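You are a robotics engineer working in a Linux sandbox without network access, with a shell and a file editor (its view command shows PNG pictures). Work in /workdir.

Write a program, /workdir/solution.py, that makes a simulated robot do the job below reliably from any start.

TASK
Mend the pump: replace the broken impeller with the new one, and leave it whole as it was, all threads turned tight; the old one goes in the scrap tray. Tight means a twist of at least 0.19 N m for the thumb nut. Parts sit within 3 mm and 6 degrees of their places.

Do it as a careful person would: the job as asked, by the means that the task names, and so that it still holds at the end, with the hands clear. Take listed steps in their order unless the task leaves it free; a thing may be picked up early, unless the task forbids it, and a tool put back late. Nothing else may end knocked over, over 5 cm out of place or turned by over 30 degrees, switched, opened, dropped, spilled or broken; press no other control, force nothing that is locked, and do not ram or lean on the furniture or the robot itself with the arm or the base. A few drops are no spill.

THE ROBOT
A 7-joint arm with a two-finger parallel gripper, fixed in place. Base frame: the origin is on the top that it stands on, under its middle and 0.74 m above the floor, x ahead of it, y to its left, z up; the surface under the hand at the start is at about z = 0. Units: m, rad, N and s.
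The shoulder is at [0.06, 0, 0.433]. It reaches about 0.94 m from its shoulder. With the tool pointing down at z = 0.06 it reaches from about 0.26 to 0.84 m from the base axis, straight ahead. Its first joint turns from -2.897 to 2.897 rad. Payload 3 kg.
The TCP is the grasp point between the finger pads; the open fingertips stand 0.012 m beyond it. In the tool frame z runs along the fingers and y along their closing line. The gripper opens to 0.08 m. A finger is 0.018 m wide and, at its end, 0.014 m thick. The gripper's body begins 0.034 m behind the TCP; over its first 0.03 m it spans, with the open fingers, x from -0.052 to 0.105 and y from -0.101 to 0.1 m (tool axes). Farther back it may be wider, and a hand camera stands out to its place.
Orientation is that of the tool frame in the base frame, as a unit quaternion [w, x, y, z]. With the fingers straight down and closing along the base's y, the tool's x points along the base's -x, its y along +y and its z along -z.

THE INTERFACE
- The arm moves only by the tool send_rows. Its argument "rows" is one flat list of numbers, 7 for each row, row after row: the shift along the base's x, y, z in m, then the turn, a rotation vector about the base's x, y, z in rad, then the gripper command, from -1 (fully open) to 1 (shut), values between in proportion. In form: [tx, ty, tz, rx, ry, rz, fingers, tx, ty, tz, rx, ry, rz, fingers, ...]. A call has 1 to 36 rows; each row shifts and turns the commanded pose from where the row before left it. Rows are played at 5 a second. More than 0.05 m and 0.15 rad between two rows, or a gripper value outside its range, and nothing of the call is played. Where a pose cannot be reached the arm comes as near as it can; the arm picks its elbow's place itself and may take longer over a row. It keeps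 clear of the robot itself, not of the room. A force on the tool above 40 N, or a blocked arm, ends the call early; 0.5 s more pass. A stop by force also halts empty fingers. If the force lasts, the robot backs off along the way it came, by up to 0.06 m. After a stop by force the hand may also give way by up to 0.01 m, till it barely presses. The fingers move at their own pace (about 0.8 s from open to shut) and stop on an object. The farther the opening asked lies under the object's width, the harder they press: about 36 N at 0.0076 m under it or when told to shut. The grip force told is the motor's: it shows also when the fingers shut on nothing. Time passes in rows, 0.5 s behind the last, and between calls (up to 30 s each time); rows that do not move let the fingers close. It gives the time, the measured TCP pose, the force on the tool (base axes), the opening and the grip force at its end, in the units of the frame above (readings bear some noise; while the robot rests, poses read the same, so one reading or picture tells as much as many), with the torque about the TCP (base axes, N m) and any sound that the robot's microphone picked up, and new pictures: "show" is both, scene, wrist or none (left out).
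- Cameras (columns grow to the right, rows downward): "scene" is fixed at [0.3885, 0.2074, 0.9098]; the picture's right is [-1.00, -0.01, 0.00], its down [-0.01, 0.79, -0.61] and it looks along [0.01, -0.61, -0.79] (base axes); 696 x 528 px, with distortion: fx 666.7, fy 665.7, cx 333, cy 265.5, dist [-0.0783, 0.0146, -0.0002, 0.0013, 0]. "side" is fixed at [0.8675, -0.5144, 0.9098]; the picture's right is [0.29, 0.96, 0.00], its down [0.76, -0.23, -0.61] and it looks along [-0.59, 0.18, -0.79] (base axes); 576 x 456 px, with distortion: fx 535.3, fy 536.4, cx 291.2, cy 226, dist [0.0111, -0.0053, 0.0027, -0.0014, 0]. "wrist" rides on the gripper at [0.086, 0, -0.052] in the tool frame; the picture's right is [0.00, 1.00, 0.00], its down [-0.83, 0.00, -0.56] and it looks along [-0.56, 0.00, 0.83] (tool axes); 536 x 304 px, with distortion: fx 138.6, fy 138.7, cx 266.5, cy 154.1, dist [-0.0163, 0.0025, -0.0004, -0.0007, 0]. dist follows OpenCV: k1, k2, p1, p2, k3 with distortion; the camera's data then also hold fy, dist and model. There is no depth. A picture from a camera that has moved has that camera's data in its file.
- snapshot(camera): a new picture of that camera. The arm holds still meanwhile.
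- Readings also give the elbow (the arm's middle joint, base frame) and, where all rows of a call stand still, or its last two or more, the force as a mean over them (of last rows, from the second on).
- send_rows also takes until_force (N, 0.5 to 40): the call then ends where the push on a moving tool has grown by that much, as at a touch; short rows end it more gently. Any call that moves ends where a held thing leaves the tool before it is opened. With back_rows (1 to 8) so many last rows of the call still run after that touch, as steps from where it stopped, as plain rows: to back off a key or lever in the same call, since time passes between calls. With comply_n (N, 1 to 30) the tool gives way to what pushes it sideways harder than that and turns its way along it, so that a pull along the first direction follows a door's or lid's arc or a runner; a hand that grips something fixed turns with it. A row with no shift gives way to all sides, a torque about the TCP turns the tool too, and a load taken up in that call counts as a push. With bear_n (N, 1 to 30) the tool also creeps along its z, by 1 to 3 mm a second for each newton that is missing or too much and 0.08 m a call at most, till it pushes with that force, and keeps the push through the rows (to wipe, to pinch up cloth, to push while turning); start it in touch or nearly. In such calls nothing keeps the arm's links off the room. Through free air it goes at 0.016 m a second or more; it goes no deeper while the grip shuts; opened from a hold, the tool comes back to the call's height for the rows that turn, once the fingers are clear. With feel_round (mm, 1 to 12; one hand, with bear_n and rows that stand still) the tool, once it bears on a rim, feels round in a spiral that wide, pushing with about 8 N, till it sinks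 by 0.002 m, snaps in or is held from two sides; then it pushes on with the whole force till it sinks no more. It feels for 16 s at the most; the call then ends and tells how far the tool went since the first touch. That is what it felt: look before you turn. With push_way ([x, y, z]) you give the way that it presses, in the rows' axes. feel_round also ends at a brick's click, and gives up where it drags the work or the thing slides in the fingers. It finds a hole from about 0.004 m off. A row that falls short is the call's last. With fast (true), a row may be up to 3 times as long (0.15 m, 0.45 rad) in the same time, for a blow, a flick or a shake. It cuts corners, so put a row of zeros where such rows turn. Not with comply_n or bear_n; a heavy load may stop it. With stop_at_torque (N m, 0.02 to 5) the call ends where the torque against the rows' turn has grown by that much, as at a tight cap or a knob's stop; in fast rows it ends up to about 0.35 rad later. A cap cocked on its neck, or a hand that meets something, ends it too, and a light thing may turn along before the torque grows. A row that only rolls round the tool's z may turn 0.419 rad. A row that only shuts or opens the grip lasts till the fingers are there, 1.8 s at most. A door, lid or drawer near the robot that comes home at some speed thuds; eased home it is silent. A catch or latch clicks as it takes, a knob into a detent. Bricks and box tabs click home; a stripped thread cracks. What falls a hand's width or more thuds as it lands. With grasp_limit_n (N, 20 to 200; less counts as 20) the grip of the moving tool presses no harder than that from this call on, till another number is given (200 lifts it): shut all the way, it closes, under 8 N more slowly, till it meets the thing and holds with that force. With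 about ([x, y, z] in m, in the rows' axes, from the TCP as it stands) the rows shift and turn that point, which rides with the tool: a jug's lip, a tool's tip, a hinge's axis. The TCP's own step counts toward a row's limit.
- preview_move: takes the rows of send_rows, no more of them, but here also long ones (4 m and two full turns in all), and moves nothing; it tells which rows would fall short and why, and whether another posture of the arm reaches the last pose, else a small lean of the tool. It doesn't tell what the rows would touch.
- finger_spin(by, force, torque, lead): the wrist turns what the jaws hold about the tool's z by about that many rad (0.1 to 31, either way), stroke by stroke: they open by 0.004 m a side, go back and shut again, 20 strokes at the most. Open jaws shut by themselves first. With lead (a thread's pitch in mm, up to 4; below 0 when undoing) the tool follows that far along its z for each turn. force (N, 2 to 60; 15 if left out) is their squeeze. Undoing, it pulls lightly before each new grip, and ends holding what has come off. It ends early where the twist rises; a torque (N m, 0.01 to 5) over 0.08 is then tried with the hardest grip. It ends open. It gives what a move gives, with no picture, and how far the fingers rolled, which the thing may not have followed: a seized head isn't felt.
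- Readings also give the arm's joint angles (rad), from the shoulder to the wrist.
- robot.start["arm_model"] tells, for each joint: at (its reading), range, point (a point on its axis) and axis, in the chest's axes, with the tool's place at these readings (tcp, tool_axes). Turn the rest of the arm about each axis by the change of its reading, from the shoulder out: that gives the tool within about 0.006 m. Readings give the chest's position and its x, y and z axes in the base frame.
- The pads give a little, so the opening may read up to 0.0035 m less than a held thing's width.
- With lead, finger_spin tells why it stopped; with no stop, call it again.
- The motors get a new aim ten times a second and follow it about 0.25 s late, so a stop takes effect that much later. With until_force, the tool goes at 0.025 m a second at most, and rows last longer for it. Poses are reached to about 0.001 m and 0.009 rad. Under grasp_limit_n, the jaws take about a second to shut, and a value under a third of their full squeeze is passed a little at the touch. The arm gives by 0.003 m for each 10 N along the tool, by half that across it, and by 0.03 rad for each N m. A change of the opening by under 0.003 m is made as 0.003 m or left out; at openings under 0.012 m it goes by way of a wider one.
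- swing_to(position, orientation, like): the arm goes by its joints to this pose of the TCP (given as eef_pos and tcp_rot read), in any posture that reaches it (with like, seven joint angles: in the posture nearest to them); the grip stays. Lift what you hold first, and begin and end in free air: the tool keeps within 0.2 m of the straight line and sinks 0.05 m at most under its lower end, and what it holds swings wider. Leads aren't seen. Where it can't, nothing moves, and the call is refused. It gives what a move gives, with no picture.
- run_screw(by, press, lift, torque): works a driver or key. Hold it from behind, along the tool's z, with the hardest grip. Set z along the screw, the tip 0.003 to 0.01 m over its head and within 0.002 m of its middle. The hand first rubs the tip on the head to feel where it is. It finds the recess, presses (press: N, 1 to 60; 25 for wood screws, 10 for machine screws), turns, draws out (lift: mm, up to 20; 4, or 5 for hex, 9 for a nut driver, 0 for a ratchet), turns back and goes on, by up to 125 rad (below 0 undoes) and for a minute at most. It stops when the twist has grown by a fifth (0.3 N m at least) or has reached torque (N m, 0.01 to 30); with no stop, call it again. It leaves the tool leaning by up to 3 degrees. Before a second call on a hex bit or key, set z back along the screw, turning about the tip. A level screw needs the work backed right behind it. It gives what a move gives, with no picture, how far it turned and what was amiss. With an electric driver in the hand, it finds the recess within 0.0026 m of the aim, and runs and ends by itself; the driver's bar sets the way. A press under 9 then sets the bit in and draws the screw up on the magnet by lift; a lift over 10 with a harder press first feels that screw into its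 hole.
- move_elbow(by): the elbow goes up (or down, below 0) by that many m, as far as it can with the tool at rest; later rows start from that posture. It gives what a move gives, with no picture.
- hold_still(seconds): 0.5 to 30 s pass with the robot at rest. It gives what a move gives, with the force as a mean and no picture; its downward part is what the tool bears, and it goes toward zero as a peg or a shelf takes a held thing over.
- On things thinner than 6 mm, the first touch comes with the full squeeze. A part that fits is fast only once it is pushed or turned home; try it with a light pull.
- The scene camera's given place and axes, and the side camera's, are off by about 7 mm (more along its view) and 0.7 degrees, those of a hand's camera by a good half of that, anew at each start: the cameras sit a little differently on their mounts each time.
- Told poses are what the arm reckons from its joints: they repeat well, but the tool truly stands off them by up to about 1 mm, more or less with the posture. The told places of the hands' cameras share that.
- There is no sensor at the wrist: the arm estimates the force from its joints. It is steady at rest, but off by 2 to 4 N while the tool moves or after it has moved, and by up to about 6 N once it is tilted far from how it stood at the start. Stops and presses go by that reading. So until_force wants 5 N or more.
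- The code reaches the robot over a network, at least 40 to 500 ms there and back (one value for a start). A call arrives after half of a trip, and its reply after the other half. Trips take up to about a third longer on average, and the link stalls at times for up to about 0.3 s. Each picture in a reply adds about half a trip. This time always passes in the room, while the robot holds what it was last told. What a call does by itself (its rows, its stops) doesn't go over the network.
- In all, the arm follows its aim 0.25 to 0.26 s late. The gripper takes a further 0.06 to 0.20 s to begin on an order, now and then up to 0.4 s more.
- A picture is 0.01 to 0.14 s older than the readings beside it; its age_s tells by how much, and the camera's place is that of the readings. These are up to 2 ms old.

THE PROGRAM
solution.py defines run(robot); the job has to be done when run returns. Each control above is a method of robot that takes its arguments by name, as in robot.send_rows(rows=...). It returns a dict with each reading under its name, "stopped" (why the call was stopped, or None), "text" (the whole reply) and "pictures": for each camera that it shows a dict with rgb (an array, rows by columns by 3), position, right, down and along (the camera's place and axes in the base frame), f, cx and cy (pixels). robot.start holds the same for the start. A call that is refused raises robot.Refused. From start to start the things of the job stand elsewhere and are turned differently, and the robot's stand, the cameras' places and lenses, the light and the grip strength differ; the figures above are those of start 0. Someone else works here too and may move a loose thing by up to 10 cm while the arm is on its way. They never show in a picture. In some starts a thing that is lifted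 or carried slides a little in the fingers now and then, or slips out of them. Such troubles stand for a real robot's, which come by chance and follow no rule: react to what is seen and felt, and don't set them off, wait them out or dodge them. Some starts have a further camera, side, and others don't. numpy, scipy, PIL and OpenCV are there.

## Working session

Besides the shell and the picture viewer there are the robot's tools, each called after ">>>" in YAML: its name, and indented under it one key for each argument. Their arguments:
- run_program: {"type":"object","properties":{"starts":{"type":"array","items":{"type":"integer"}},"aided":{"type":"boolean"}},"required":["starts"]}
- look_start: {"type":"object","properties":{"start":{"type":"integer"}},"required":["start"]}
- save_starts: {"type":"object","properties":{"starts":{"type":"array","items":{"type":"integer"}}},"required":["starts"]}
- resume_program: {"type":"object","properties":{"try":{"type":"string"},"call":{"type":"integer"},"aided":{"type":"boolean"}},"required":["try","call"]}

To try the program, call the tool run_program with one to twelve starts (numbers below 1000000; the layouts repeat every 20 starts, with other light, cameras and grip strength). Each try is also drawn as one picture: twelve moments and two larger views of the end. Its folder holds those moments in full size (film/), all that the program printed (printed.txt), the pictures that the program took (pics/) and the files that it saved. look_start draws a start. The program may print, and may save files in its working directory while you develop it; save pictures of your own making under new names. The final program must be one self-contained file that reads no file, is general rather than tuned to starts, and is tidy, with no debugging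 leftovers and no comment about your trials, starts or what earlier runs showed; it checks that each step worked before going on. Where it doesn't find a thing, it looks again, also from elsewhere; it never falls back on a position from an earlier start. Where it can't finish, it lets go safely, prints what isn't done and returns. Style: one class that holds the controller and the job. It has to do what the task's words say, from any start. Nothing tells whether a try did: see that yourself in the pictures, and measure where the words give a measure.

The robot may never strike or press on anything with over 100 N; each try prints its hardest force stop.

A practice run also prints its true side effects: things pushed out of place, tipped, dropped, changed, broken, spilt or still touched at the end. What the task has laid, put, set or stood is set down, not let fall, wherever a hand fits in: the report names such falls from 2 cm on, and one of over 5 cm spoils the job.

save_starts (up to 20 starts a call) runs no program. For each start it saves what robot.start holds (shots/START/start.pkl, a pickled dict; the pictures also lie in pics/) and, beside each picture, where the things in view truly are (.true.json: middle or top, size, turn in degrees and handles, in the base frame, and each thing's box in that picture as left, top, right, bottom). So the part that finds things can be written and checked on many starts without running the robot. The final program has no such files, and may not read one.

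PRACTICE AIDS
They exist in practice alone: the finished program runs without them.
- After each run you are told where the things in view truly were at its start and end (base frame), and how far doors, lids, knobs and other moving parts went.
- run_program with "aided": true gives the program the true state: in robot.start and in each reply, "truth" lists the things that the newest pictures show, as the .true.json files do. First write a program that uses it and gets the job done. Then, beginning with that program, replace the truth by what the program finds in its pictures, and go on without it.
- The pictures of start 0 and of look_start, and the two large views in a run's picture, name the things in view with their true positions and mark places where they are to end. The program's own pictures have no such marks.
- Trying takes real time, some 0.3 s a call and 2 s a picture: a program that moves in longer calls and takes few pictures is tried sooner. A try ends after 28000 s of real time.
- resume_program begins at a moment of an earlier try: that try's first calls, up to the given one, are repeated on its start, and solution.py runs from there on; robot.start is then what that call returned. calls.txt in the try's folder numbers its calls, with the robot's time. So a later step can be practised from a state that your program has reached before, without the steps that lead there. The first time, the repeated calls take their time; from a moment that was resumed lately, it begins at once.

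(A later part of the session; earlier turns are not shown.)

View /workdir/v/a.png

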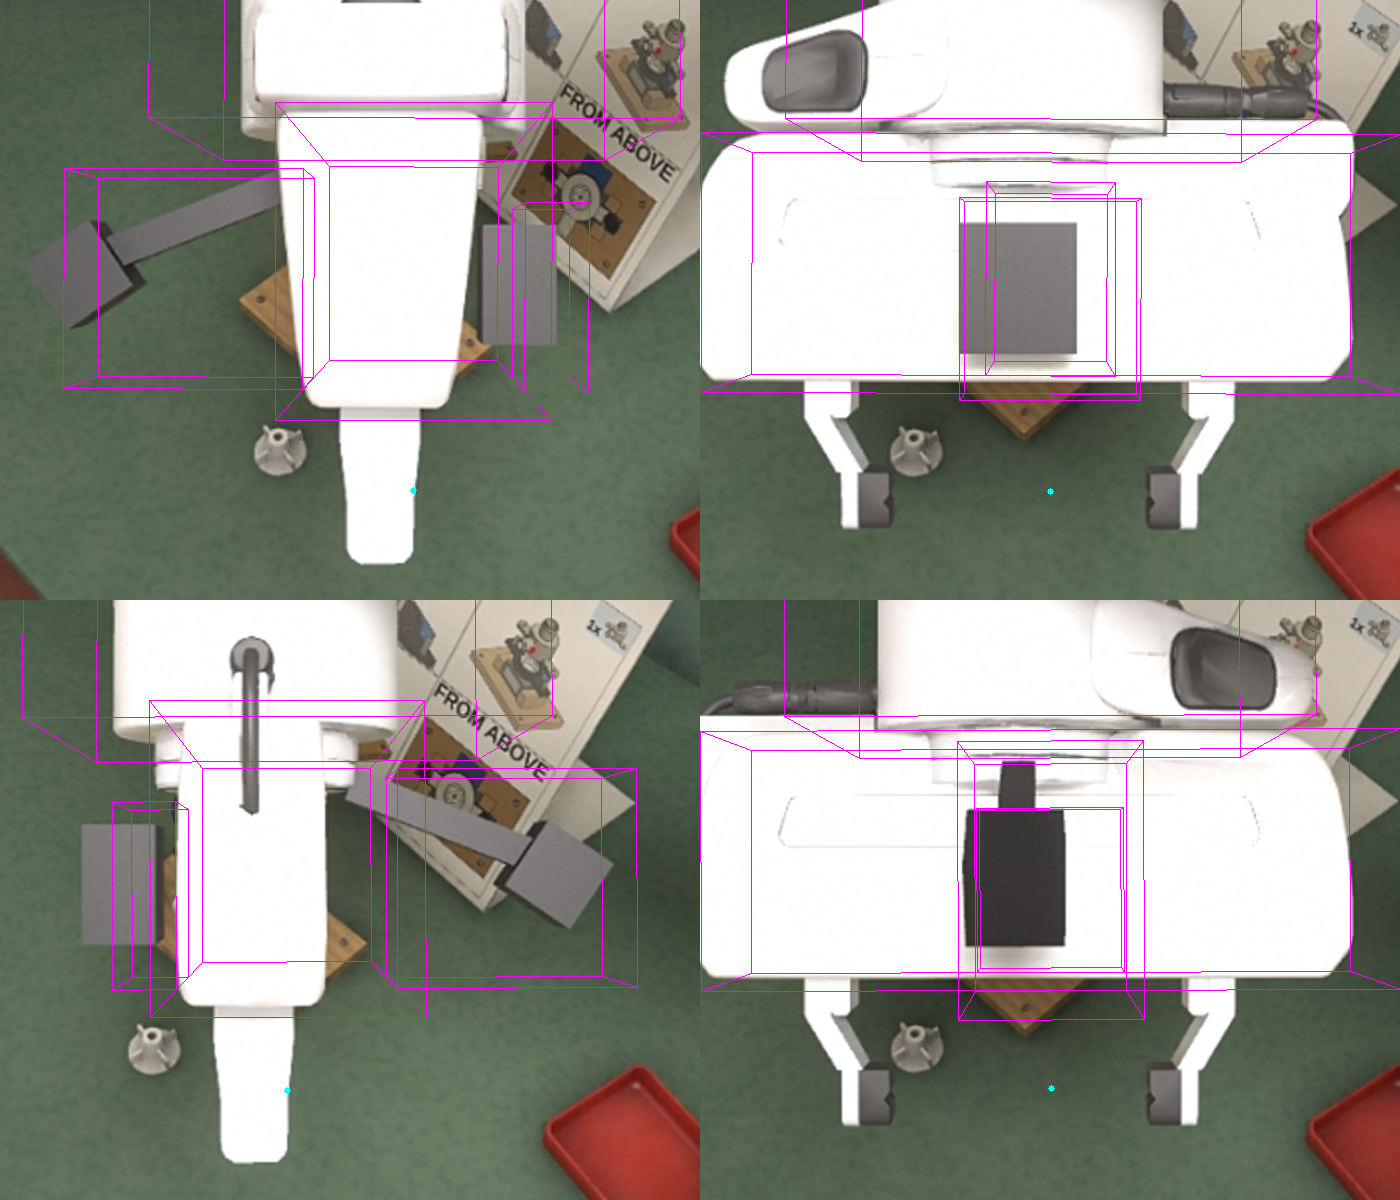

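```bash
cd /workdir; wc -l top.py ctl.py dev.py; cat build.sh; cat top.py
```

```text
  385 top.py
  822 ctl.py
   86 dev.py
 1293 total
cat top.py ctl.py > job.py
if [ "$1" = final ]; then cp job.py solution.py; else cat job.py dev.py > solution.py; fi
python -c "import ast;ast.parse(open('solution.py').read())"; wc -l solution.py
"""Mends the pump: thumb nuts and housing off, broken impeller to the scrap tray, new one in, all back on and tight.

Things are modelled as sets of convex prisms. They are found in the pictures by colour, measured by their edges, and
fitted by touch. A stance of the hand is (x, y, z, yaw, pitch), with the fingers pointing down at pitch 0.
"""
from contextlib import suppress
from itertools import product
from types import SimpleNamespace

import cv2
import numpy as np
from scipy.ndimage import maximum_filter
from scipy.spatial.transform import Rotation

PI = np.pi

# Materials: log brightness, log(R/G) and log(B/G) against the bench top, then how far each may stray.
TOP, WHITE, BLACK, WOOD, RED, BRASS, BLUE, ANY = range(8)
TONES = np.array([
    [[-0.2, 0.01, 0.00], [1.5, 0.08, 0.13]],
    [[0.30, 0.18, 0.11], [1.0, 0.07, 0.16]],
    [[-0.95, 0.16, 0.09], [0.7, 0.10, 0.19]],
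    [[-0.1, 0.36, -0.16], [1.5, 0.13, 0.17]],
    [[-0.3, 1.05, 0.03], [1.5, 0.40, 0.22]],
    [[-0.6, 0.35, -0.75], [1.0, 0.28, 0.42]],
    [[-0.5, -0.12, 0.48], [1.0, 0.20, 0.25]]], np.float32)


def placed(x=0.0, y=0.0, z=0.0, yaw=0.0, pitch=0.0, roll=0.0):
    """The 4 x 4 pose with this origin and these angles."""
    pose = np.eye(4)
    pose[:3, :3] = Rotation.from_euler("ZYX", [yaw, pitch, roll]).as_matrix()
    pose[:3, 3] = x, y, z
    return pose


def apply(pose, points):
    return np.asarray(points) @ pose[:3, :3].T + pose[:3, 3]


def heading(pose):
    return np.arctan2(pose[1, 0], pose[0, 0])


def wrapped(angle, period=2 * PI):
    return (angle + period / 2) % period - period / 2


def prism(foot, head, material, smooth=False):
    """A convex solid between two polygons, which run counter-clockwise as seen from its head."""
    return np.array([foot, head], float), material, smooth


def disc(radius, z0, z1, material, x=0.0):
    ring = [(x + radius * np.cos(a), radius * np.sin(a)) for a in np.arange(20) * PI / 10]
    return prism([(*p, z0) for p in ring], [(*p, z1) for p in ring], material, True)


def block(x0, x1, y0, y1, z0, z1, material=ANY):
    ring = [(x0, y0), (x1, y0), (x1, y1), (x0, y1)]
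    return prism([(*p, z0) for p in ring], [(*p, z1) for p in ring], material)


def moved(pose, solids):
    return [(apply(pose, rings), material, smooth) for rings, material, smooth in solids]


def corners(solids):
    return np.vstack([rings.reshape(-1, 3) for rings, _, _ in solids])


def skin(solids):
    """Points all along the solids' edges."""
    return np.vstack([np.linspace(rings, other, count).reshape(-1, 3) for rings, _, smooth in solids
                      for other, count in ((rings[::-1], 13), (np.roll(rings, 1, 1), 1 if smooth else 21))])


def faces(rings):
    """Outward normals and offsets of a prism's faces: its sides, then its foot and its head."""
    foot, head = rings
    along = np.roll(foot, -1, 0) - foot
    axis = np.cross(along[0], along[1])
    normals = np.vstack([np.cross(along, head - foot), -axis, axis])
    normals /= np.linalg.norm(normals, axis=1)[:, None]
    return normals, np.sum(normals * np.vstack([foot, foot[0], head[0]]), 1)


def cast(eye, targets, solids, shrink=0.0):
    """How far each ray from the eye gets (1 is at its target) and the material that it meets."""
    rays = targets - eye
    depth, met = np.full(len(rays), np.inf), np.full(len(rays), TOP)
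    for rings, material, _ in solids:
        normals, offsets = faces(rings)
        rate = rays @ normals.T + 1e-12
        t = (offsets - shrink - normals @ eye) / rate
        enter = np.where(rate < 0, t, 0).max(1)
        hit = (enter < np.where(rate > 0, t, np.inf).min(1)) & (enter < depth)
        depth[hit], met[hit] = enter[hit], material
    return depth, met


def outline(eye, solids, spacing):
    """Evenly spaced points on the edges that face the eye, and the edges' directions there."""
    starts, ends = [], []
    for rings, _, smooth in solids:
        normals, offsets = faces(rings)
        front = normals @ eye > offsets
        side, before = front[:-2], np.roll(front[:-2], 1)
        upright = side != before if smooth else side | before
        starts += [rings[0][side | front[-2]], rings[1][side | front[-1]], rings[0][upright]]
        ends += [np.roll(rings[0], -1, 0)[side | front[-2]], np.roll(rings[1], -1, 0)[side | front[-1]], rings[1][upright]]
    starts, steps = np.vstack(starts), np.vstack(ends) - np.vstack(starts)
    lengths = np.linalg.norm(steps, axis=1)
    run = np.cumsum(lengths)
    at = np.arange(spacing / 2, run[-1], spacing)
    edge = np.searchsorted(run, at)
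    ways = steps[edge] / lengths[edge, None]
    return starts[edge] + ways * (at - run[edge] + lengths[edge])[:, None], ways


def impeller(material, vanes):
    vane = [block(-0.0202, 0.0202, -0.0014, 0.0014, 0.002, 0.014, material)]
    hub = [disc(0.0204, 0, 0.002, material), disc(0.0076, 0.002, 0.025, material), disc(0.0031, 0.023, 0.0252, ANY)]
    return hub + [solid for yaw in vanes for solid in moved(placed(yaw=yaw), vane)]


def gripper(gap):
    """Fingers and body in the tool frame."""
    solids = [block(-0.034, 0.034, -0.104, 0.104, -0.11, -0.034)]
    tip = block(-0.0105, 0.0105, gap / 2 - 0.001, gap / 2 + 0.015, -0.008, 0.0125)
    root = block(-0.013, 0.013, gap / 2 + 0.002, gap / 2 + 0.03, -0.034, 0)
    finger = [tip, prism(root[0][0], tip[0][0], ANY)]
    return solids + finger + moved(placed(yaw=PI), finger)


# The things of the job. Each stands on its own z = 0; the pump's x runs through both studs.
STUD = 0.054
NUT = [disc(0.0086, 0, 0.034, BRASS), disc(0.0131, 0.034, 0.0483, BLACK)]
HOUSING = [disc(0.0293, 0, 0.035, WHITE), disc(0.0152, 0.035, 0.06, WHITE), disc(0.0119, 0.059, 0.0602, ANY),
           block(-STUD, STUD, -0.0088, 0.0088, 0, 0.0058, WHITE),
           disc(0.0121, 0, 0.006, WHITE, STUD), disc(0.0121, 0, 0.006, WHITE, -STUD),
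           *moved(placed(z=0.0182, roll=PI / 2), [disc(0.0109, 0.026, 0.0572, WHITE)])]
MOTOR = [block(-0.0894, 0.0894, -0.0594, 0.0594, 0, 0.013, WOOD), block(-0.033, 0.033, -0.027, 0.027, 0.013, 0.045),
         block(-0.021, 0.021, 0.027, 0.051, 0.018, 0.042, BLUE), disc(0.0322, 0.045, 0.06, BLACK),
         block(-0.065, 0.065, -0.0114, 0.0114, 0.054, 0.0598, BLACK)]
NEW_IMPELLER, OLD_IMPELLER = impeller(WHITE, (0, PI / 2)), impeller(WOOD, (0,))
PUMP = MOTOR + moved(placed(z=0.06), HOUSING) + moved(placed(STUD, 0, 0.066), NUT) + moved(placed(-STUD, 0, 0.066), NUT)
TRAY = [block(-0.0635, 0.0635, -0.049, 0.049, 0, 0.0245, RED)]
TRAY_WALLS = [block(-0.0635, 0.0635, -0.049, 0.049, 0, 0.004, RED)] + [
    solid for yaw in (0, PI) for solid in moved(placed(yaw=yaw), [block(0.058, 0.0635, -0.049, 0.049, 0, 0.0245, RED),
                                                                   block(-0.0635, 0.0635, 0.043, 0.049, 0, 0.0245, RED)])]
LEAFLET = moved(placed(y=-0.076, roll=-0.521), [block(-0.21, 0.21, -0.001, 0.001, 0, 0.303, WHITE)])


def make_view(picture, hand=(), mount=np.eye(4)):
    """A picture with its camera, how like each material its pixels are, and which of them the hand leaves open."""
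    rgb = picture["rgb"].astype(np.float32) + 8
    logs = cv2.GaussianBlur(np.log(rgb), (0, 0), 0.6)
    tone = np.dstack([logs.mean(2), logs[..., 0] - logs[..., 1], logs[..., 2] - logs[..., 1]])
    tone -= np.median(tone[(tone[..., 1] < 0) & (tone[..., 1] + tone[..., 2] < -0.26)], 0)
    likeness = np.array([1 / (1 + np.sum(((tone - middle) / width) ** 2, 2) ** 3) for middle, width in TONES])
    likeness /= likeness.sum(0) - np.minimum(likeness[WHITE], likeness[BLACK]) + 0.05
    camera = np.eye(4)
    camera[:3] = np.transpose([picture[key] for key in ("right", "down", "along", "position")])
    camera[:3, :3] = Rotation.from_matrix(camera[:3, :3]).as_matrix()
    view = dict(camera=camera @ mount, focal=np.array([picture["f"], picture.get("fy", picture["f"])]),
                middle=np.array([picture["cx"], picture["cy"]]), dist=np.array(picture.get("dist", np.zeros(5))),
                rgb=cv2.GaussianBlur(rgb, (0, 0), 0.6))
    view["open"] = np.isinf(trace(view, hand)[0]).astype(np.float32)
    return {**view, "likeness": likeness * view["open"]}


def trace(view, solids):
    """For each pixel, how far ahead of the camera it meets the solids, and their material there."""
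    height, width = view["rgb"].shape[:2]
    grid = (np.dstack(np.indices((height, width))[::-1])[::2, ::2] + 0.5 - view["middle"]) / view["focal"]
    rays = np.insert(cv2.undistortPoints(grid.reshape(-1, 1, 2), np.eye(3), view["dist"])[:, 0], 2, 1, 1)
    return [np.kron(each.reshape(grid.shape[:2]), np.ones((2, 2), int))[:height, :width]
            for each in cast(view["camera"][:3, 3], apply(view["camera"], rays), solids)]


def against(view, solids):
    """The view with these known solids counted as bare bench, so that only what is strange to them stands out."""
    depth, met = trace(view, solids)
    expected = met == np.arange(ANY)[:, None, None]
    likeness = view["likeness"] * np.where(expected, np.float32(0.2), np.float32(1))
    likeness[TOP] = np.sum(view["likeness"] * expected, 0)
    return {**view, "likeness": likeness * (met != ANY), "open": view["open"] * (met != ANY), "depth": np.float32(depth.clip(0, 9))}


def project(view, points):
    local = (points - view["camera"][:3, 3]) @ view["camera"][:3, :3]
    x, y = np.moveaxis(local[..., :2] / np.maximum(local[..., 2:], 1e-4), -1, 0)
    k1, k2, p1, p2, k3 = view["dist"]
    r2 = np.minimum(x * x + y * y, 1.3 * np.sum((view["middle"] / view["focal"]) ** 2))
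    radial = 1 + r2 * (k1 + r2 * (k2 + r2 * k3))
    u = x * radial + 2 * p1 * np.clip(x * y, -r2, r2) + p2 * (r2 + 2 * np.minimum(x * x, r2))
    v = y * radial + 2 * p2 * np.clip(x * y, -r2, r2) + p1 * (r2 + 2 * np.minimum(y * y, r2))
    return np.stack([u, v], -1) * view["focal"] + view["middle"]


def sample(image, pixels):
    """The image at a two-dimensional array of pixels; 0 outside it."""
    return cv2.remap(image, np.clip(pixels, -99, 9999).astype(np.float32), None, cv2.INTER_LINEAR)


def in_sight(view, points, solids):
    """Which points lie in the picture, clear of the hand and not behind these solids."""
    depth, _ = cast(view["camera"][:3, 3], points, solids, 1e-4)
    return (depth > 1) & (sample(view["open"], project(view, points)[None])[0] > 0.9)


def edges(view, solids, others, reach):
    """Visible edge points of the solids, their normals in the picture, where the picture has them, and how clearly."""
    eye = view["camera"][:3, 3]
    points, ways = outline(eye, solids, 1.5 * np.linalg.norm(corners(solids).mean(0) - eye) / view["focal"][0])
    seen = in_sight(view, points, [*solids, *others])
    points, ways = points[seen], ways[seen]
    pixels = project(view, points)
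    if not len(points):
        return points, pixels, pixels, np.zeros(0)
    normals = (project(view, points + 1e-4 * ways) - pixels)[:, ::-1] * (1, -1)
    normals /= np.linalg.norm(normals, axis=1)[:, None] + 1e-12
    steps = np.arange(-reach - 1, reach + 1.1, 0.25)
    lines = pixels[:, None] + normals[:, None] * steps[:, None]
    across, unhidden = sample(view["rgb"], lines), sample(view["open"], lines) > 0.9
    change = (across[:, 6:] - across[:, :-6]) / across.mean((1, 2))[:, None, None]
    slope = np.linalg.norm(change - 0.7 * change.mean(2, keepdims=True), axis=2) / 0.15
    before, here, after, steps = slope[:, :-2], slope[:, 1:-1], slope[:, 2:], steps[4:-4]
    clarity = np.minimum(here, 1) * (here >= np.maximum(before, after)) * unhidden[:, 8:] * unhidden[:, :-8]
    best = np.arange(len(points)), np.argmax(clarity * np.exp(-(steps / reach) ** 2), 1)
    between = (before - after)[best] / np.minimum((before - 2 * here + after)[best], -1e-6)
    return points, normals, pixels + normals * (steps[best[1]] + 0.125 * np.clip(between, -1, 1))[:, None], clarity[best]


def fit(views, solids, pose_of, spread, reaches=(3, 2, 1.5, 1.5), others=(), mount_of=lambda p: np.eye(4)):
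    """Lays the solids' edges on the pictures'. Gives the parameters, each held near 0 by its spread, and the share that fits."""
    p = np.zeros(len(spread))

    def remounted(q):
        return [{**view, "camera": view["camera"] @ mount_of(q)} for view in views]

    def misses(q):
        step = pose_of(q) @ np.linalg.inv(pose_of(p))
        return np.concatenate([np.sum((project(view, apply(step, points)) - seen) * normals, 1)
                               for view, (points, normals, seen, _) in zip(remounted(q), found)])

    for reach in reaches:
        found = [edges(view, moved(pose_of(p), solids), others, reach) for view in remounted(p)]
        clarity = np.concatenate([match[3] for match in found])
        if len(clarity) < 20:
            return p, 0.0
        miss = left = misses(p)
        slopes = np.transpose([misses(p + 0.01 * step) - miss for step in np.diag(spread)]) / 0.01
        for _ in range(5):
            weighted = slopes.T * clarity / (1 + (left / (0.3 * reach)) ** 2)
            change = -np.linalg.solve(weighted @ slopes + 3 * np.eye(len(p)), weighted @ miss + 3 * p / spread)
            left = miss + slopes @ change
        p = p + change * spread
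    return p, float(np.mean(clarity / (1 + (left / 0.7) ** 2)))


def extent(solids):
    return np.ptp(corners(solids), axis=0).max()


def match(views, solids, size, shifts=np.zeros((1, 3))):
    """How well the colours on both sides of the solids' edges agree with them, from 0 to 1, for each shift."""
    sums, counts, wanted = np.zeros((ANY, len(shifts))), np.zeros((ANY, len(shifts))), np.zeros(ANY)
    for view in views:
        eye = view["camera"][:3, 3]
        points, ways = outline(eye, solids, size / 14)
        across = np.cross(points - eye, ways)
        across *= size / (np.linalg.norm(across, axis=1)[:, None] + 1e-12)
        points = np.vstack([points + across * step for step in (-0.1, -0.04, 0.04, 0.1)])
        _, materials = cast(eye, points, solids)
        for material in set(materials) - {ANY}:
            pixels = project(view, points[materials == material] + shifts[:, None])
            sums[material] += sample(view["likeness"][material], pixels).sum(1)
            counts[material] += sample(view["open"], pixels).sum(1)
            wanted[material] += pixels.shape[1]
    shares = (sums + 0.02 * wanted[:, None] + 0.02) / (0.8 * counts + 0.22 * wanted[:, None] + 1)
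    weights = np.sqrt(wanted[1:]) + 1e-6
    return shares[TOP] ** 0.4 * np.exp(0.6 * weights @ np.log(shares[1:]) / weights.sum())


def sweep(views, solids, place, span, yaws):
    """The best colour match within span of a place and among these yaws, as (score, x, y, yaw)."""
    ticks = np.linspace(-span, span, 9)
    shifts = np.array([(x, y, 0) for x in ticks for y in ticks])
    found = []
    for yaw in yaws:
        scores = match(views, moved(placed(*place, 0, yaw), solids), extent(solids), shifts)
        found.append((scores.max(), *(place + shifts[scores.argmax(), :2]), yaw))
    return max(found)


def blobs(view, solids, material, others=(), count=5):
    """The places on the bench where a patch of this material and about this size has bare top round it."""
    cell = 0.004
    ticks = np.arange(-0.9, 0.9, cell)
    x, y = np.meshgrid(ticks, ticks)
    height = np.mean(corners([solid for solid in solids if solid[1] == material])[:, 2])
    pixels = project(view, np.dstack([x, y, np.full_like(x, height)]))
    inner, outer = int(0.5 * extent(solids) / cell) | 1, int(1.3 * extent(solids) / cell + 6) | 1
    patch, top = (sample(view["likeness"][m], pixels) for m in (material, TOP))
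    score = cv2.blur(patch, (inner, inner)) * cv2.blur(top, (outer, outer)) ** 2 * (np.abs(np.hypot(x, y) - 0.52) < 0.38)
    peaks = np.argwhere((score == cv2.dilate(score, np.ones((2 * inner + 1,) * 2))) & (score > 0.03))
    places = ticks[peaks[np.argsort(-score[tuple(peaks.T)]), ::-1]]
    return places[in_sight(view, np.insert(places, 2, height, 1), others)][:count] if len(places) else []


def settle(views, solids, period, places, others=(), keep=5):
    """Looks for the solids, standing on the bench near each place. Gives (score, pose) for the likeliest, best first."""
    size, found = extent(solids), []
    yaws = np.arange(0, period - 1e-6, PI / 12) if period else np.zeros(1)
    for _, x, y, yaw in sorted((sweep(views, solids, place, 0.3 * size, yaws) for place in places), reverse=True)[:keep]:
        _, x, y, yaw = sweep(views, solids, np.array((x, y)), 0.12 * size, yaw + PI / 36 * np.arange(-3, 4) if period else yaws)
        wide = min(round(0.04 * size * views[0]["focal"][0] / np.linalg.norm(views[0]["camera"][:3, 3] - (x, y, 0))), 6)
        fits = []
        for turn in yaws if period < PI else [0.0]:
            def pose_of(p):
                return placed(x + p[0], y + p[1], 0, yaw + turn + p[2] * bool(period))
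            p, share = fit(views, solids, pose_of, (size / 10, size / 10, 0.1), (max(3, 2 * wide), max(2, wide), 2, 1.5, 1.5), others)
            fits.append((share, pose_of(p)))
        share, pose = max(fits, key=lambda entry: entry[0])
        found.append((share * match(views, moved(pose, solids), size)[0], pose))
    return sorted(found, key=lambda entry: -entry[0])


def clumps(views, solids, material, middle, span):
    """(score, place) for the spots in space near middle where all views agree on a patch of this material and size."""
    cell = 0.005
    ticks = np.arange(-span, span, cell)
    grid = np.stack(np.meshgrid(middle[0] + ticks, middle[1] + ticks, np.arange(0.012, 0.115, 0.012)), -1)
    inner, outer = int(0.4 * extent(solids) / cell) | 1, int(1.3 * extent(solids) / cell + 4) | 1
    votes, count = np.log(0.05), 1
    for view in views:
        pixels = project(view, grid).reshape(len(grid), -1, 2)
        images = view["likeness"][material], view["likeness"][TOP], view["open"], view["depth"]
        patch, top, unhidden, depth = (sample(image, pixels).reshape(grid.shape[:3]) for image in images)
        seen = unhidden * (depth > (grid - view["camera"][:3, 3]) @ view["camera"][:3, 2])
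        bare = (cv2.blur(top, (outer, outer)) + 0.01) / (cv2.blur(unhidden, (outer, outer)) + 0.02)
        votes, count = votes + seen * np.log(cv2.blur(patch, (inner, inner)) * bare + 0.02), count + seen
    score = np.exp(votes / count) * (count > 2.5)
    peaks = (score == maximum_filter(score, (2 * inner + 3, 2 * inner + 3, 7))) & (score > 0.06)
    return sorted(zip(score[peaks], grid[peaks]), key=lambda entry: -entry[0])


def refine(views, solids, period, pose, others):
    """Fits the solids freely, from about this pose. Gives (score, pose); sinking into the bench spoils the score."""
    size, middle = extent(solids), corners(solids)[:, 2].mean()

    def pose_of(p):
        return pose @ placed(p[0], p[1], p[2] + middle, p[3] * bool(period), p[4], p[5]) @ placed(z=-middle)

    p, share = fit(views, solids, pose_of, (size / 10,) * 3 + (0.15,) * 3, (5, 4, 3, 2, 2, 1.5, 1.5), others)
    solids = moved(pose_of(p), solids)
    return share * match(views, solids, size)[0] / (1 + (min(corners(solids)[:, 2].min(), 0) / 0.006) ** 4), pose_of(p)


def tumbled(views, solids, material, period, place, others):
    """Looks for the solids lying any way round, with their patch of this material near a place. Gives (score, pose)."""
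    size, found = extent(solids), []
    centre = placed(*-corners([solid for solid in solids if solid[1] == material]).mean(0))
    cube = np.indices((5, 5, 5)).reshape(3, -1).T - 2

    def shifted(pose, step):
        there = moved(pose @ centre, solids)
        shifts = cube * step + (0, 0, max(-corners(there)[:, 2].min() + step, 0))
        scores = match(views, there, size, shifts)
        return scores.max(), placed(*shifts[scores.argmax()]) @ pose

    for tilt in np.arange(7) * PI / 6:
        ways = np.linspace(0, 2 * PI, max(round(12 * np.sin(tilt)), 1), endpoint=False)
        spins = np.arange(0, max(period - 0.01, 0.01), PI / 6)
        tries = [shifted(placed(*place, way, tilt) @ placed(yaw=spin), size / 12) for way in ways for spin in spins]
        for _, pose in sorted(tries, key=lambda entry: -entry[0])[:2]:
            for angle in (0.26, 0.26, 0.13):
                turns = [np.zeros(3), *np.eye(3) * angle, *np.eye(3) * -angle]
                pose = max((shifted(pose @ placed(0, 0, 0, *turn), size * angle / 8) for turn in turns), key=lambda entry: entry[0])[1]
            found.append(refine(views, solids, period, pose @ centre, others))
    return max(found, key=lambda entry: entry[0])
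```

```bash
cd /workdir; sed -n 1,420p ctl.py
```

```text
# The arm and the room that it needs.
SHOULDER = np.array([0.06, 0.0, 0.433])
UPPER_ARM, FOREARM, GIRTH = 0.327, 0.393, 0.06
ROBOT = [block(-0.21, 0.14, -0.13, 0.22, 0, 0.1), disc(0.085, 0.1, 0.5, ANY, SHOULDER[0])]
BODY = [(-0.033, 0.033, -0.102, 0.102, -0.11, -0.034), (-0.052, -0.033, -0.025, 0.025, -0.09, -0.034),
        (0.033, 0.105, -0.022, 0.022, -0.1, -0.034), (-0.07, 0.07, -0.07, 0.07, -0.2, -0.11)]
HIGH = 0.34
ROLL_RANGE = np.radians([80, 370])
PITCHES = np.radians(np.arange(-45, 71, 5))
STROKE = np.ptp(ROLL_RANGE) - 0.15
SHUT = 0.0
LEAD = 0.001
TIGHT = 0.3
PATIENCE = 12


def up(height):
    return np.array([0, 0, height, 0, 0])


def bearing(place):
    return np.arctan2(place[1] - SHOULDER[1], place[0] - SHOULDER[0])


def radius(place):
    return np.hypot(place[..., 0] - SHOULDER[0], place[..., 1] - SHOULDER[1])


def outward(place):
    return placed(yaw=bearing(place))[:3, 0]


def flat_arm(out, rise):
    """(slack, forearm's slope) of the arm when it lies in one plane with the hand.

    The TCP is so far from the shoulder across the fingers and back along them. Below a slack of 0 a joint nears its stop.
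    """
    out, rise = out - 0.088, rise + 0.207
    span = np.hypot(out, rise)
    slope = np.arctan2(rise, out) - np.arccos(np.clip((span ** 2 + FOREARM ** 2 - UPPER_ARM ** 2) / (2 * span * FOREARM), -1, 1))
    return np.minimum(np.minimum(span - 0.228, 0.7 - span), 0.3 * (slope + 1.78)), slope


def lean(place):
    """The least lean, to or from the base, that the hand needs where it works very near to the base or very far from it."""
    angles = np.r_[0:0.7:0.005, 0:-0.4:-0.005]
    line = complex(radius(place), place[2] - SHOULDER[2]) * np.exp(1j * angles)
    angle = angles[np.argmax(np.minimum(flat_arm(line.real, line.imag)[0], 0))]
    return placed(yaw=bearing(place), pitch=angle) @ placed(yaw=-bearing(place))


def arm_at(pose):
    """Whether the arm holds the tool like this with ease, and points along both flanks of its forearm."""
    along, line = pose[:3, 2], pose[:3, 3] - SHOULDER
    flank = np.cross(along, line) / np.linalg.norm(np.cross(along, line))
    out = np.cross(flank, along)
    slack, slope = flat_arm(line @ out, -line @ along)
    wrist, way = pose[:3, 3] - 0.207 * along - 0.088 * out, np.sin(slope) * along - np.cos(slope) * out
    points = [wrist + length * way + side * flank for length in (0, 0.1, 0.2) for side in (-0.07, 0.07)]
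    return slack > -0.002 and abs(flank[2]) < 0.5 and out @ outward(pose[:3, 3]) > 0, points


def tool_pose(stance):
    return placed(*stance[:3]) @ lean(stance) @ placed(yaw=stance[3], roll=PI) @ placed(pitch=stance[4])


def stance_of(pose):
    yaw = np.arctan2(pose[0, 1], -pose[1, 1])
    return np.array([*pose[:3, 3], yaw, np.arctan2(pose[:2, 2] @ (np.cos(yaw), np.sin(yaw)), -pose[2, 2])])


def within_roll(stance):
    """A list of this stance, with its yaw in the wrist's range; empty where it has no such yaw."""
    low, high = bearing(stance) + ROLL_RANGE
    yaw = low + (stance[3] - low) % (2 * PI)
    return [np.array([*stance[:3], yaw, stance[4]])] if yaw <= high else []


def back(stance, length):
    """The stance so far back along the fingers."""
    return stance - np.r_[tool_pose(stance)[:3, 2], 0, 0] * length


def between(start, end, step):
    """Stances from start, which is left out, to end, at most step and 0.12 rad apart."""
    count = max(np.linalg.norm((end - start)[:3]) / step, np.linalg.norm((end - start)[3:]) / 0.12, 1)
    return list(np.linspace(start, end, int(np.ceil(count)) + 1)[1:])


def step_between(start, end):
    """The shift and the turn that lead from one pose to another."""
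    return np.r_[(end - start)[:3, 3], Rotation.from_matrix(end[:3, :3] @ start[:3, :3].T).as_rotvec()]


def hand_points(gap):
    """Points that fill the hand and its cameras, in the tool frame."""
    boxes = list(BODY)
    for side in (-1, 1):
        boxes += [(-0.009, 0.009, side * gap / 2, side * (gap / 2 + 0.014), -0.008, 0.012),
                  (-0.012, 0.012, side * gap / 2, side * (gap / 2 + 0.026), -0.034, -0.018)]
    grids = [np.meshgrid(*(np.linspace(a, b, int(abs(b - a) / 0.016) + 2) for a, b in np.reshape(box, (3, 2)))) for box in boxes]
    return np.vstack([np.reshape(grid, (3, -1)).T for grid in grids])


def reachable(stance):
    return all(arm_at(tool_pose(each))[0] for each in (stance, back(stance, 0.05), back(stance, 0.05) + up(0.05)))


def distance(points, solids):
    """How far each point is from the nearest solid, at least; below 0 inside one."""
    return np.min([(points @ normals.T - offsets).max(-1) for normals, offsets in (faces(solid[0]) for solid in solids)], 0)


def landing(part, in_hand):
    """(tilt, pitch) of the most upright way in which a part, held like this, can be set on the bench."""
    outer, hand = apply(in_hand, corners(part.solids)), hand_points(0)
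    options = [(PI, 0.0)]
    for pitch in (*PITCHES, np.clip(np.arctan2(in_hand[0, 2], -in_hand[2, 2]), PITCHES[0], PITCHES[-1])):
        down = np.array([-np.sin(pitch), 0, np.cos(pitch)])
        if (outer @ down).max() - (hand @ down).max() > 0.003:
            options.append((np.arccos(np.clip(-in_hand[:3, 2] @ down, -1, 1)), pitch))
    return min(options, key=lambda option: option[0] + 0.2 * abs(option[1]))


def pinches(part):
    """(stance, width, square) for the ways to close the pads on a part; square ones leave it lying as it does."""
    points, body = apply(part.pose, skin(part.solids)), [block(*box) for box in BODY]
    axis, length = part.pose[:3, 2], corners(part.solids)[:, 2].max()
    yaws = np.arctan2(axis[1], axis[0]) + np.arange(12) * PI / 6
    for yaw, pitch, height, depth in product(yaws, PITCHES, np.arange(0.002, length, 0.005), (0, 0.006)):
        for stance in within_roll(back(np.array([*apply(part.pose, (0, 0, height)), yaw, pitch]), depth)):
            tool = tool_pose(stance)
            local = apply(np.linalg.inv(tool), points)
            x, y, z = local.T
            on_pads, swept = y[(abs(x) < 0.005) & (abs(z - 0.002) < 0.0065)], y[(abs(x) < 0.012) & (z < 0.015)]
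            if len(on_pads) and np.ptp(on_pads) > 0.012 and distance(local[z < -0.03], body).min(initial=1) > 0.003:
                width = 2 * abs(swept).max()
                if width < 0.066:
                    yield stance, width - 0.001, width < np.ptp(on_pads) + 0.004 and not 0.2 < abs(axis @ tool[:3, 1]) < 0.98


def turns_up(nut):
    return (nut.pose[2, 3] - nut.seat[2, 3]) / LEAD


def thing(name, solids, material, period, enough, bulk=(), **traits):
    """period: the turn after which it looks the same (0: any); enough: the score from which it counts as seen."""
    return SimpleNamespace(name=name, solids=solids, material=material, period=period, enough=enough, bulk=list(bulk) or solids,
                           pose=None, lost_at=None, fitted=False, fallen=False, **traits)


class PumpMender:
    """The controller and the job. A RuntimeError is a mishap, after which the step is tried anew."""

    def __init__(self, robot):
        self.robot = robot
        self.reading = robot.start
        self.opening, self.fell_short = 0.08, False
        self.mounts = {camera: np.eye(4) for camera in robot.start["pictures"]}
        self.held, self.in_hand, self.width = None, None, None
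        self.chance = np.random.default_rng(0)
        pins = [disc(0.003, 0.06, 0.082, ANY, x) for x in (-STUD, 0, STUD)]
        self.pump = thing("pump", PUMP, WOOD, 2 * PI, 0.22, MOTOR + pins)
        self.tray = thing("scrap tray", TRAY, RED, PI, 0.3, TRAY_WALLS)
        side = np.array([(-0.21, -0.076, 0), (-0.21, 0.12, 0), (-0.21, 0.08, 0.264), (-0.21, 0.074, 0.264)])
        self.leaflet = thing("leaflet", LEAFLET, WHITE, 2 * PI, 0.15, [prism(side, side + (0.42, 0, 0), ANY)])
        # grip: the TCP's height over the part's foot; seat: its place on the pump; rest and mouth: the heights of its
        # foot where it comes to rest when it is slid on, and where it is clear of what it slides onto.
        self.nuts = [thing("thumb nut", NUT, BRASS, 0, 0.3, grip=0.048, width=0.025, seat=placed(x, 0, 0.066), rest=0.072, mouth=0.078)
                     for x in (STUD, -STUD)]
        self.housing = thing("housing", HOUSING, WHITE, 2 * PI, 0.3, grip=0.0325, width=0.058, seat=placed(z=0.06), rest=0.06, mouth=0.09)
        on_shaft = dict(grip=0.0285, width=0.014, seat=placed(z=0.064), rest=0.064, mouth=0.082)
        self.old = thing("broken impeller", OLD_IMPELLER, WOOD, PI, 0.25, **on_shaft)
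        self.new = thing("new impeller", NEW_IMPELLER, WHITE, PI / 2, 0.33, **on_shaft)
        self.things = [self.pump, self.tray, self.leaflet, *self.nuts, self.housing, self.old, self.new]

    # Moving

    @property
    def tool(self):
        pose = placed(*self.reading["eef_pos"])
        pose[:3, :3] = Rotation.from_quat(np.roll(self.reading["tcp_rot"], -1)).as_matrix()
        return pose

    @property
    def stance(self):
        """The measured stance; the wrist's joints tell which full turn its yaw is in."""
        place, (twist, bend, roll) = self.tool[:3, 3], self.reading["joint angles"][4:]
        stance = stance_of(lean(place).T @ self.tool)
        rough = bearing(place) + PI - roll - 0.5 * twist * np.cos(bend)
        return np.array([*place, rough + wrapped(stance[3] - rough), stance[4]])

    @property
    def twist(self):
        """How far the upper arm or the forearm has strayed from its middle, as they do when the hand rolls or leans."""
        return np.abs(self.reading["joint angles"])[[2, 4]].max()

    def rows(self, steps):
        return [float(value) for step in steps for value in (*step, 1 - self.opening / 0.04)]

    def send(self, steps, **options):
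        """Plays steps of shift and turn with the present opening. Tells whether it touched; any other stop is a mishap."""
        self.reading = self.robot.send_rows(rows=self.rows(steps), **options)
        stopped = self.reading["stopped"]
        if self.held and (self.reading["finger_gap"] < self.width - 0.007 or "left the tool" in str(stopped)):
            part, self.held = self.held, None
            part.pose, part.fallen = self.tool @ self.in_hand, True
            self.opening = min(self.width + 0.016, 0.08)
            self.lose(part, "slipped out of the fingers")
        if stopped and (not options or "blocked" in stopped):
            raise RuntimeError(f"the arm was {stopped}")
        return bool(stopped)

    def grip(self, opening):
        self.opening = min(opening, 0.08)
        self.send([np.zeros(6)])

    def roll(self, angle):
        count = int(abs(angle) / 0.41) + 1
        self.send([(0, 0, 0, 0, 0, angle / count)] * count)

    def move(self, *stances, step=0.035, **options):
        """Goes straight from stance to stance, and tells whether it touched."""
        ends = [self.stance, *stances]
        poses = [tool_pose(stance) for start, end in zip(ends, ends[1:]) for stance in between(start, end, step)]
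        while poses:
            steps, last = [], self.tool
            while poses and len(steps) < 30:
                whole, last = step_between(last, poses[0]), poses.pop(0)
                parts = int(np.linalg.norm(whole[3:]) / 0.145) + 1
                steps += [whole / parts] * parts
            if self.send(steps, **options):
                return True
            if "out of reach" in self.reading["text"] and np.any(abs(step_between(self.tool, last)) > np.repeat((0.01, 0.1), 3)):
                self.fell_short = True
                raise RuntimeError("the arm does not reach that far")
        return False

    def rise(self, height):
        if self.stance[2] < height - 0.005:
            self.move(self.stance + up(height - self.stance[2]), step=0.02)

    def lower(self, stance):
        """Feels its way down to a stance, and tells how far above it the hand has come to bear on something."""
        for _ in range(4):
            before = self.stance[2]
            if self.move(stance, step=0.003, until_force=6):
                if before - self.stance[2] < 0.003:
                    break
            elif self.stance[2] > stance[2] + 0.003:
                self.reading = self.robot.move_elbow(by=0.3)
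            else:
                break
        return self.stance[2] - stance[2]

    def swing_up(self):
        """Swings the arm into its usual posture, with the hand upright and high above where it is."""
        way = bearing(self.stance)
        yaw = np.clip(self.stance[3], *way + ROLL_RANGE)
        pose = tool_pose(np.array([*self.stance[:2], HIGH, yaw, 0]))
        turn = np.roll(Rotation.from_matrix(pose[:3, :3]).as_quat(), 1)
        with suppress(self.robot.Refused):
            self.reading = self.robot.swing_to(position=pose[:3, 3].tolist(), orientation=turn.tolist(),
                                               like=np.array([way, 0, 0, 2.4, 0, 0.8, way + PI - yaw]).tolist())

    def untwist(self):
        if self.twist > 0.9 and self.stance[2] > HIGH - 0.02:
            self.swing_up()
        elif self.twist > 0.9:
            self.reading = self.robot.move_elbow(by=0.3)

    def around(self, *but):
        """The solids of all things whose place is known, except these and what is in the hand."""
        known = [each for each in self.things if each.pose is not None and not any(each is one for one in (*but, self.held))]
        return ROBOT + [solid for each in known for solid in moved(each.pose, each.bulk)]

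    def clearance(self, stances, *but):
        """The least room round the forearm, the hand and what it holds in these stances; room over the bench counts threefold."""
        hand, poses = hand_points(self.width if self.held else self.opening), [tool_pose(stance) for stance in stances]
        points, forearm = np.vstack([apply(pose, hand) for pose in poses]), np.vstack([arm_at(pose)[1] for pose in poses])
        over_bench, others = 3 * min(points[:, 2].min(), forearm[:, 2].min() - GIRTH), self.around(*but)
        if self.held:
            points = np.vstack([points, *(apply(pose @ self.in_hand, corners(self.held.solids)) for pose in poses)])
        return min(distance(points, others).min(), distance(forearm, others).min() - GIRTH, over_bench)

    def way_up(self, stance):
        """The stances that lead from this one up to where there is room for it, and to an upright hand."""
        for height in np.arange(0, 0.2, 0.015):
            leaning, upright = stance + up(height), stance * (1, 1, 1, 1, 0) + up(height)
            if self.clearance([leaning, *between(leaning, upright, 0.015)]) > 0.012:
                break
        return [leaning, upright]

    def travel(self, goal):
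        """Goes to a stance with the hand upright: up no higher than it takes to pass clear of everything, across, and down."""
        step = 0.02 if self.held else 0.035
        if abs(self.stance[4]) > 0.15:
            self.move(*self.way_up(self.stance), step=step)
        self.untwist()
        end, *way_in = [*self.way_up(goal)[::-1], goal] if abs(goal[4]) > 0.15 else [goal]
        start = self.stance
        lowest = max(start[2], end[2], HIGH * (self.twist > 1.4))
        for height in np.arange(lowest, max(lowest, HIGH) + 0.02, 0.015):
            first, last = (stance + up(height - stance[2]) for stance in (start, end))
            if self.clearance([first, *between(first, last, 0.015)]) > 0.012:
                break
        bends = [bend for bend, below in ((first, start), (last, end)) if bend[2] > below[2]]
        while bends and height > HIGH - 0.01:
            self.move(bends.pop(0), step=step)
            self.untwist()
        self.move(*bends, end, step=step)
        self.untwist()
        self.move(*way_in, step=step)

    @staticmethod
    def stances(pose, in_hand, period):
        """All stances within the wrist's range that put a part, held like this, at this pose or one that looks the same."""
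        turns = np.arange(0, 2 * PI - 1e-6, period or PI / 12)
        return [stance for turn in turns for stance in within_roll(stance_of(pose @ placed(yaw=turn) @ np.linalg.inv(in_hand)))]

    def ranked(self, stances, *but):
        """Those of these stances that leave room for the hand, the roomiest that need the least turning first."""
        rooms = [self.clearance([stance, stance + up(0.03)], *but) for stance in stances]
        turns = [abs(stance[3] - self.stance[3]) + 2 * abs(stance[3] - bearing(stance) - ROLL_RANGE.mean()) for stance in stances]
        return [stances[i] for i in np.argsort(0.0003 * np.array(turns) - np.minimum(rooms, 0.025)) if rooms[i] > 0.002]

    def roomiest(self, stances, *but):
        for stance in self.ranked(stances, *but):
            return stance
        raise RuntimeError("there is no room for the hand")

    # Seeing

    def look(self, camera="wrist"):
        picture = self.robot.snapshot(camera=camera)["pictures"][camera]
        hand = moved(self.tool, gripper(self.reading["finger_gap"]))
        return make_view(picture, hand, self.mounts[camera])

    @staticmethod
    def lose(wanted, why):
        """Notes that a thing will have to be looked for."""
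        wanted.lost_at, wanted.pose, wanted.fitted = wanted.pose[:3, 3], None, False
        raise RuntimeError(f"the {wanted.name} {why}")

    def spot(self, wanted, view, places=None):
        """(score, pose) for the likeliest places of a thing that stands on the bench in this view."""
        others = self.around(wanted) if self.pump.pose is not None and wanted is not self.pump else ROBOT
        places = blobs(view, wanted.solids, wanted.material, others) if places is None else places
        return [entry for entry in settle([view], wanted.solids, wanted.period, places, others) if entry[0] >= wanted.enough]

    def recheck(self, wanted):
        """Measures a thing on the bench anew with the hand camera; tells whether it is still about where it was."""
        found = self.spot(wanted, self.look(), [wanted.pose[:2, 3]])
        if found:
            wanted.pose = found[0][1]
        return bool(found)

    def confirm(self, part):
        """Checks with the hand camera that a part is where it has been put."""
        others = self.around(part)
        view = against(self.look(), others)
        score, pose = max((refine([view], part.solids, part.period, part.pose @ placed(yaw=turn), others)
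                           for turn in (np.arange(0, part.period, PI / 8) if 0 < part.period <= PI else [0])), key=lambda entry: entry[0])
        if score < 0.25 or np.linalg.norm((pose - part.pose)[:3, 3]) > 0.005 or pose[2, 2] < 0.98:
            self.lose(part, "is not as it was put")

    def lookouts(self):
        """Moves the hand from one high point of view to the next, beginning where it is."""
        yield
        middle = self.stance if self.pump.pose is None else self.pump.pose[:3, 3]
        for swing, reach, roll in ((0, 0.45, 4.0), (0.55, 0.42, 2.3), (-0.55, 0.42, 5.5), (0, 0.62, 3.1), (0, 0.33, 6.2), (1.1, 0.42, 3.1), (-1.1, 0.42, 3.1)):
            angle = np.clip(bearing(middle) + swing, -2.4, 2.4)
            self.travel(np.array([*SHOULDER[:2] + reach * np.array([np.cos(angle), np.sin(angle)]), HIGH, angle + roll, 0]))
            yield

    def search(self, wanted, wrong=()):
        """Finds a standing thing with any camera, from elsewhere too if need be, leaving out places that have proved wrong."""
        wanted.pose = None
        for _ in self.lookouts():
            found = [entry for camera in self.mounts for entry in self.spot(wanted, self.look(camera))
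                     if all(np.linalg.norm(entry[1][:2, 3] - place) > 0.02 for place in wrong)]
            if found:
                wanted.pose = max(found, key=lambda entry: entry[0])[1]
                return
        raise LookupError(f"the {wanted.name} is nowhere to be seen")

    def approach(self, wanted, stance_for):
        """Brings the hand to stance_for() at a standing thing, which the hand camera must then confirm."""
        wrong = []
        for _ in range(6):
            if wanted.pose is None:
                self.search(wanted, wrong[1:])
            self.travel(stance_for())
            if self.recheck(wanted):
                return
            wrong.append(wanted.pose[:2, 3])
            wanted.pose = None
        raise RuntimeError(f"the {wanted.name} is not where it seemed to be")

    def circle(self, place, height, others):
        """Three close views of a place from all round."""
        views, first = [], self.chance.uniform(1.5, 2.1)
        place = place - outward(place) * max(radius(place) - 0.75, 0)
        for roll in first + np.arange(3) * 2 * PI / 3:
            stance = np.array([*place[:2], place[2] + height, bearing(place) + roll, 0])
            while stance[2] < HIGH and self.clearance([stance]) < 0.012:
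                stance[2] += 0.01
            self.travel(stance)
            views.append(against(self.look(), others))
        return views

    def examine(self, part, place, views):
        """Looks closely for a part near a place, however it lies, and tells whether it is there. Adds to the views."""
        others, self.opening = self.around(part), 0.08
        for _ in range(2):
            views += self.circle(place, min(0.04 + extent(part.solids) / 2, 0.09), others)
            spots = clumps(views[-3:], part.solids, part.material, place, 0.06)
            if not spots or spots[0][0] < 0.1:
                break
            shift, place = np.linalg.norm(spots[0][1] - place), spots[0][1]
```

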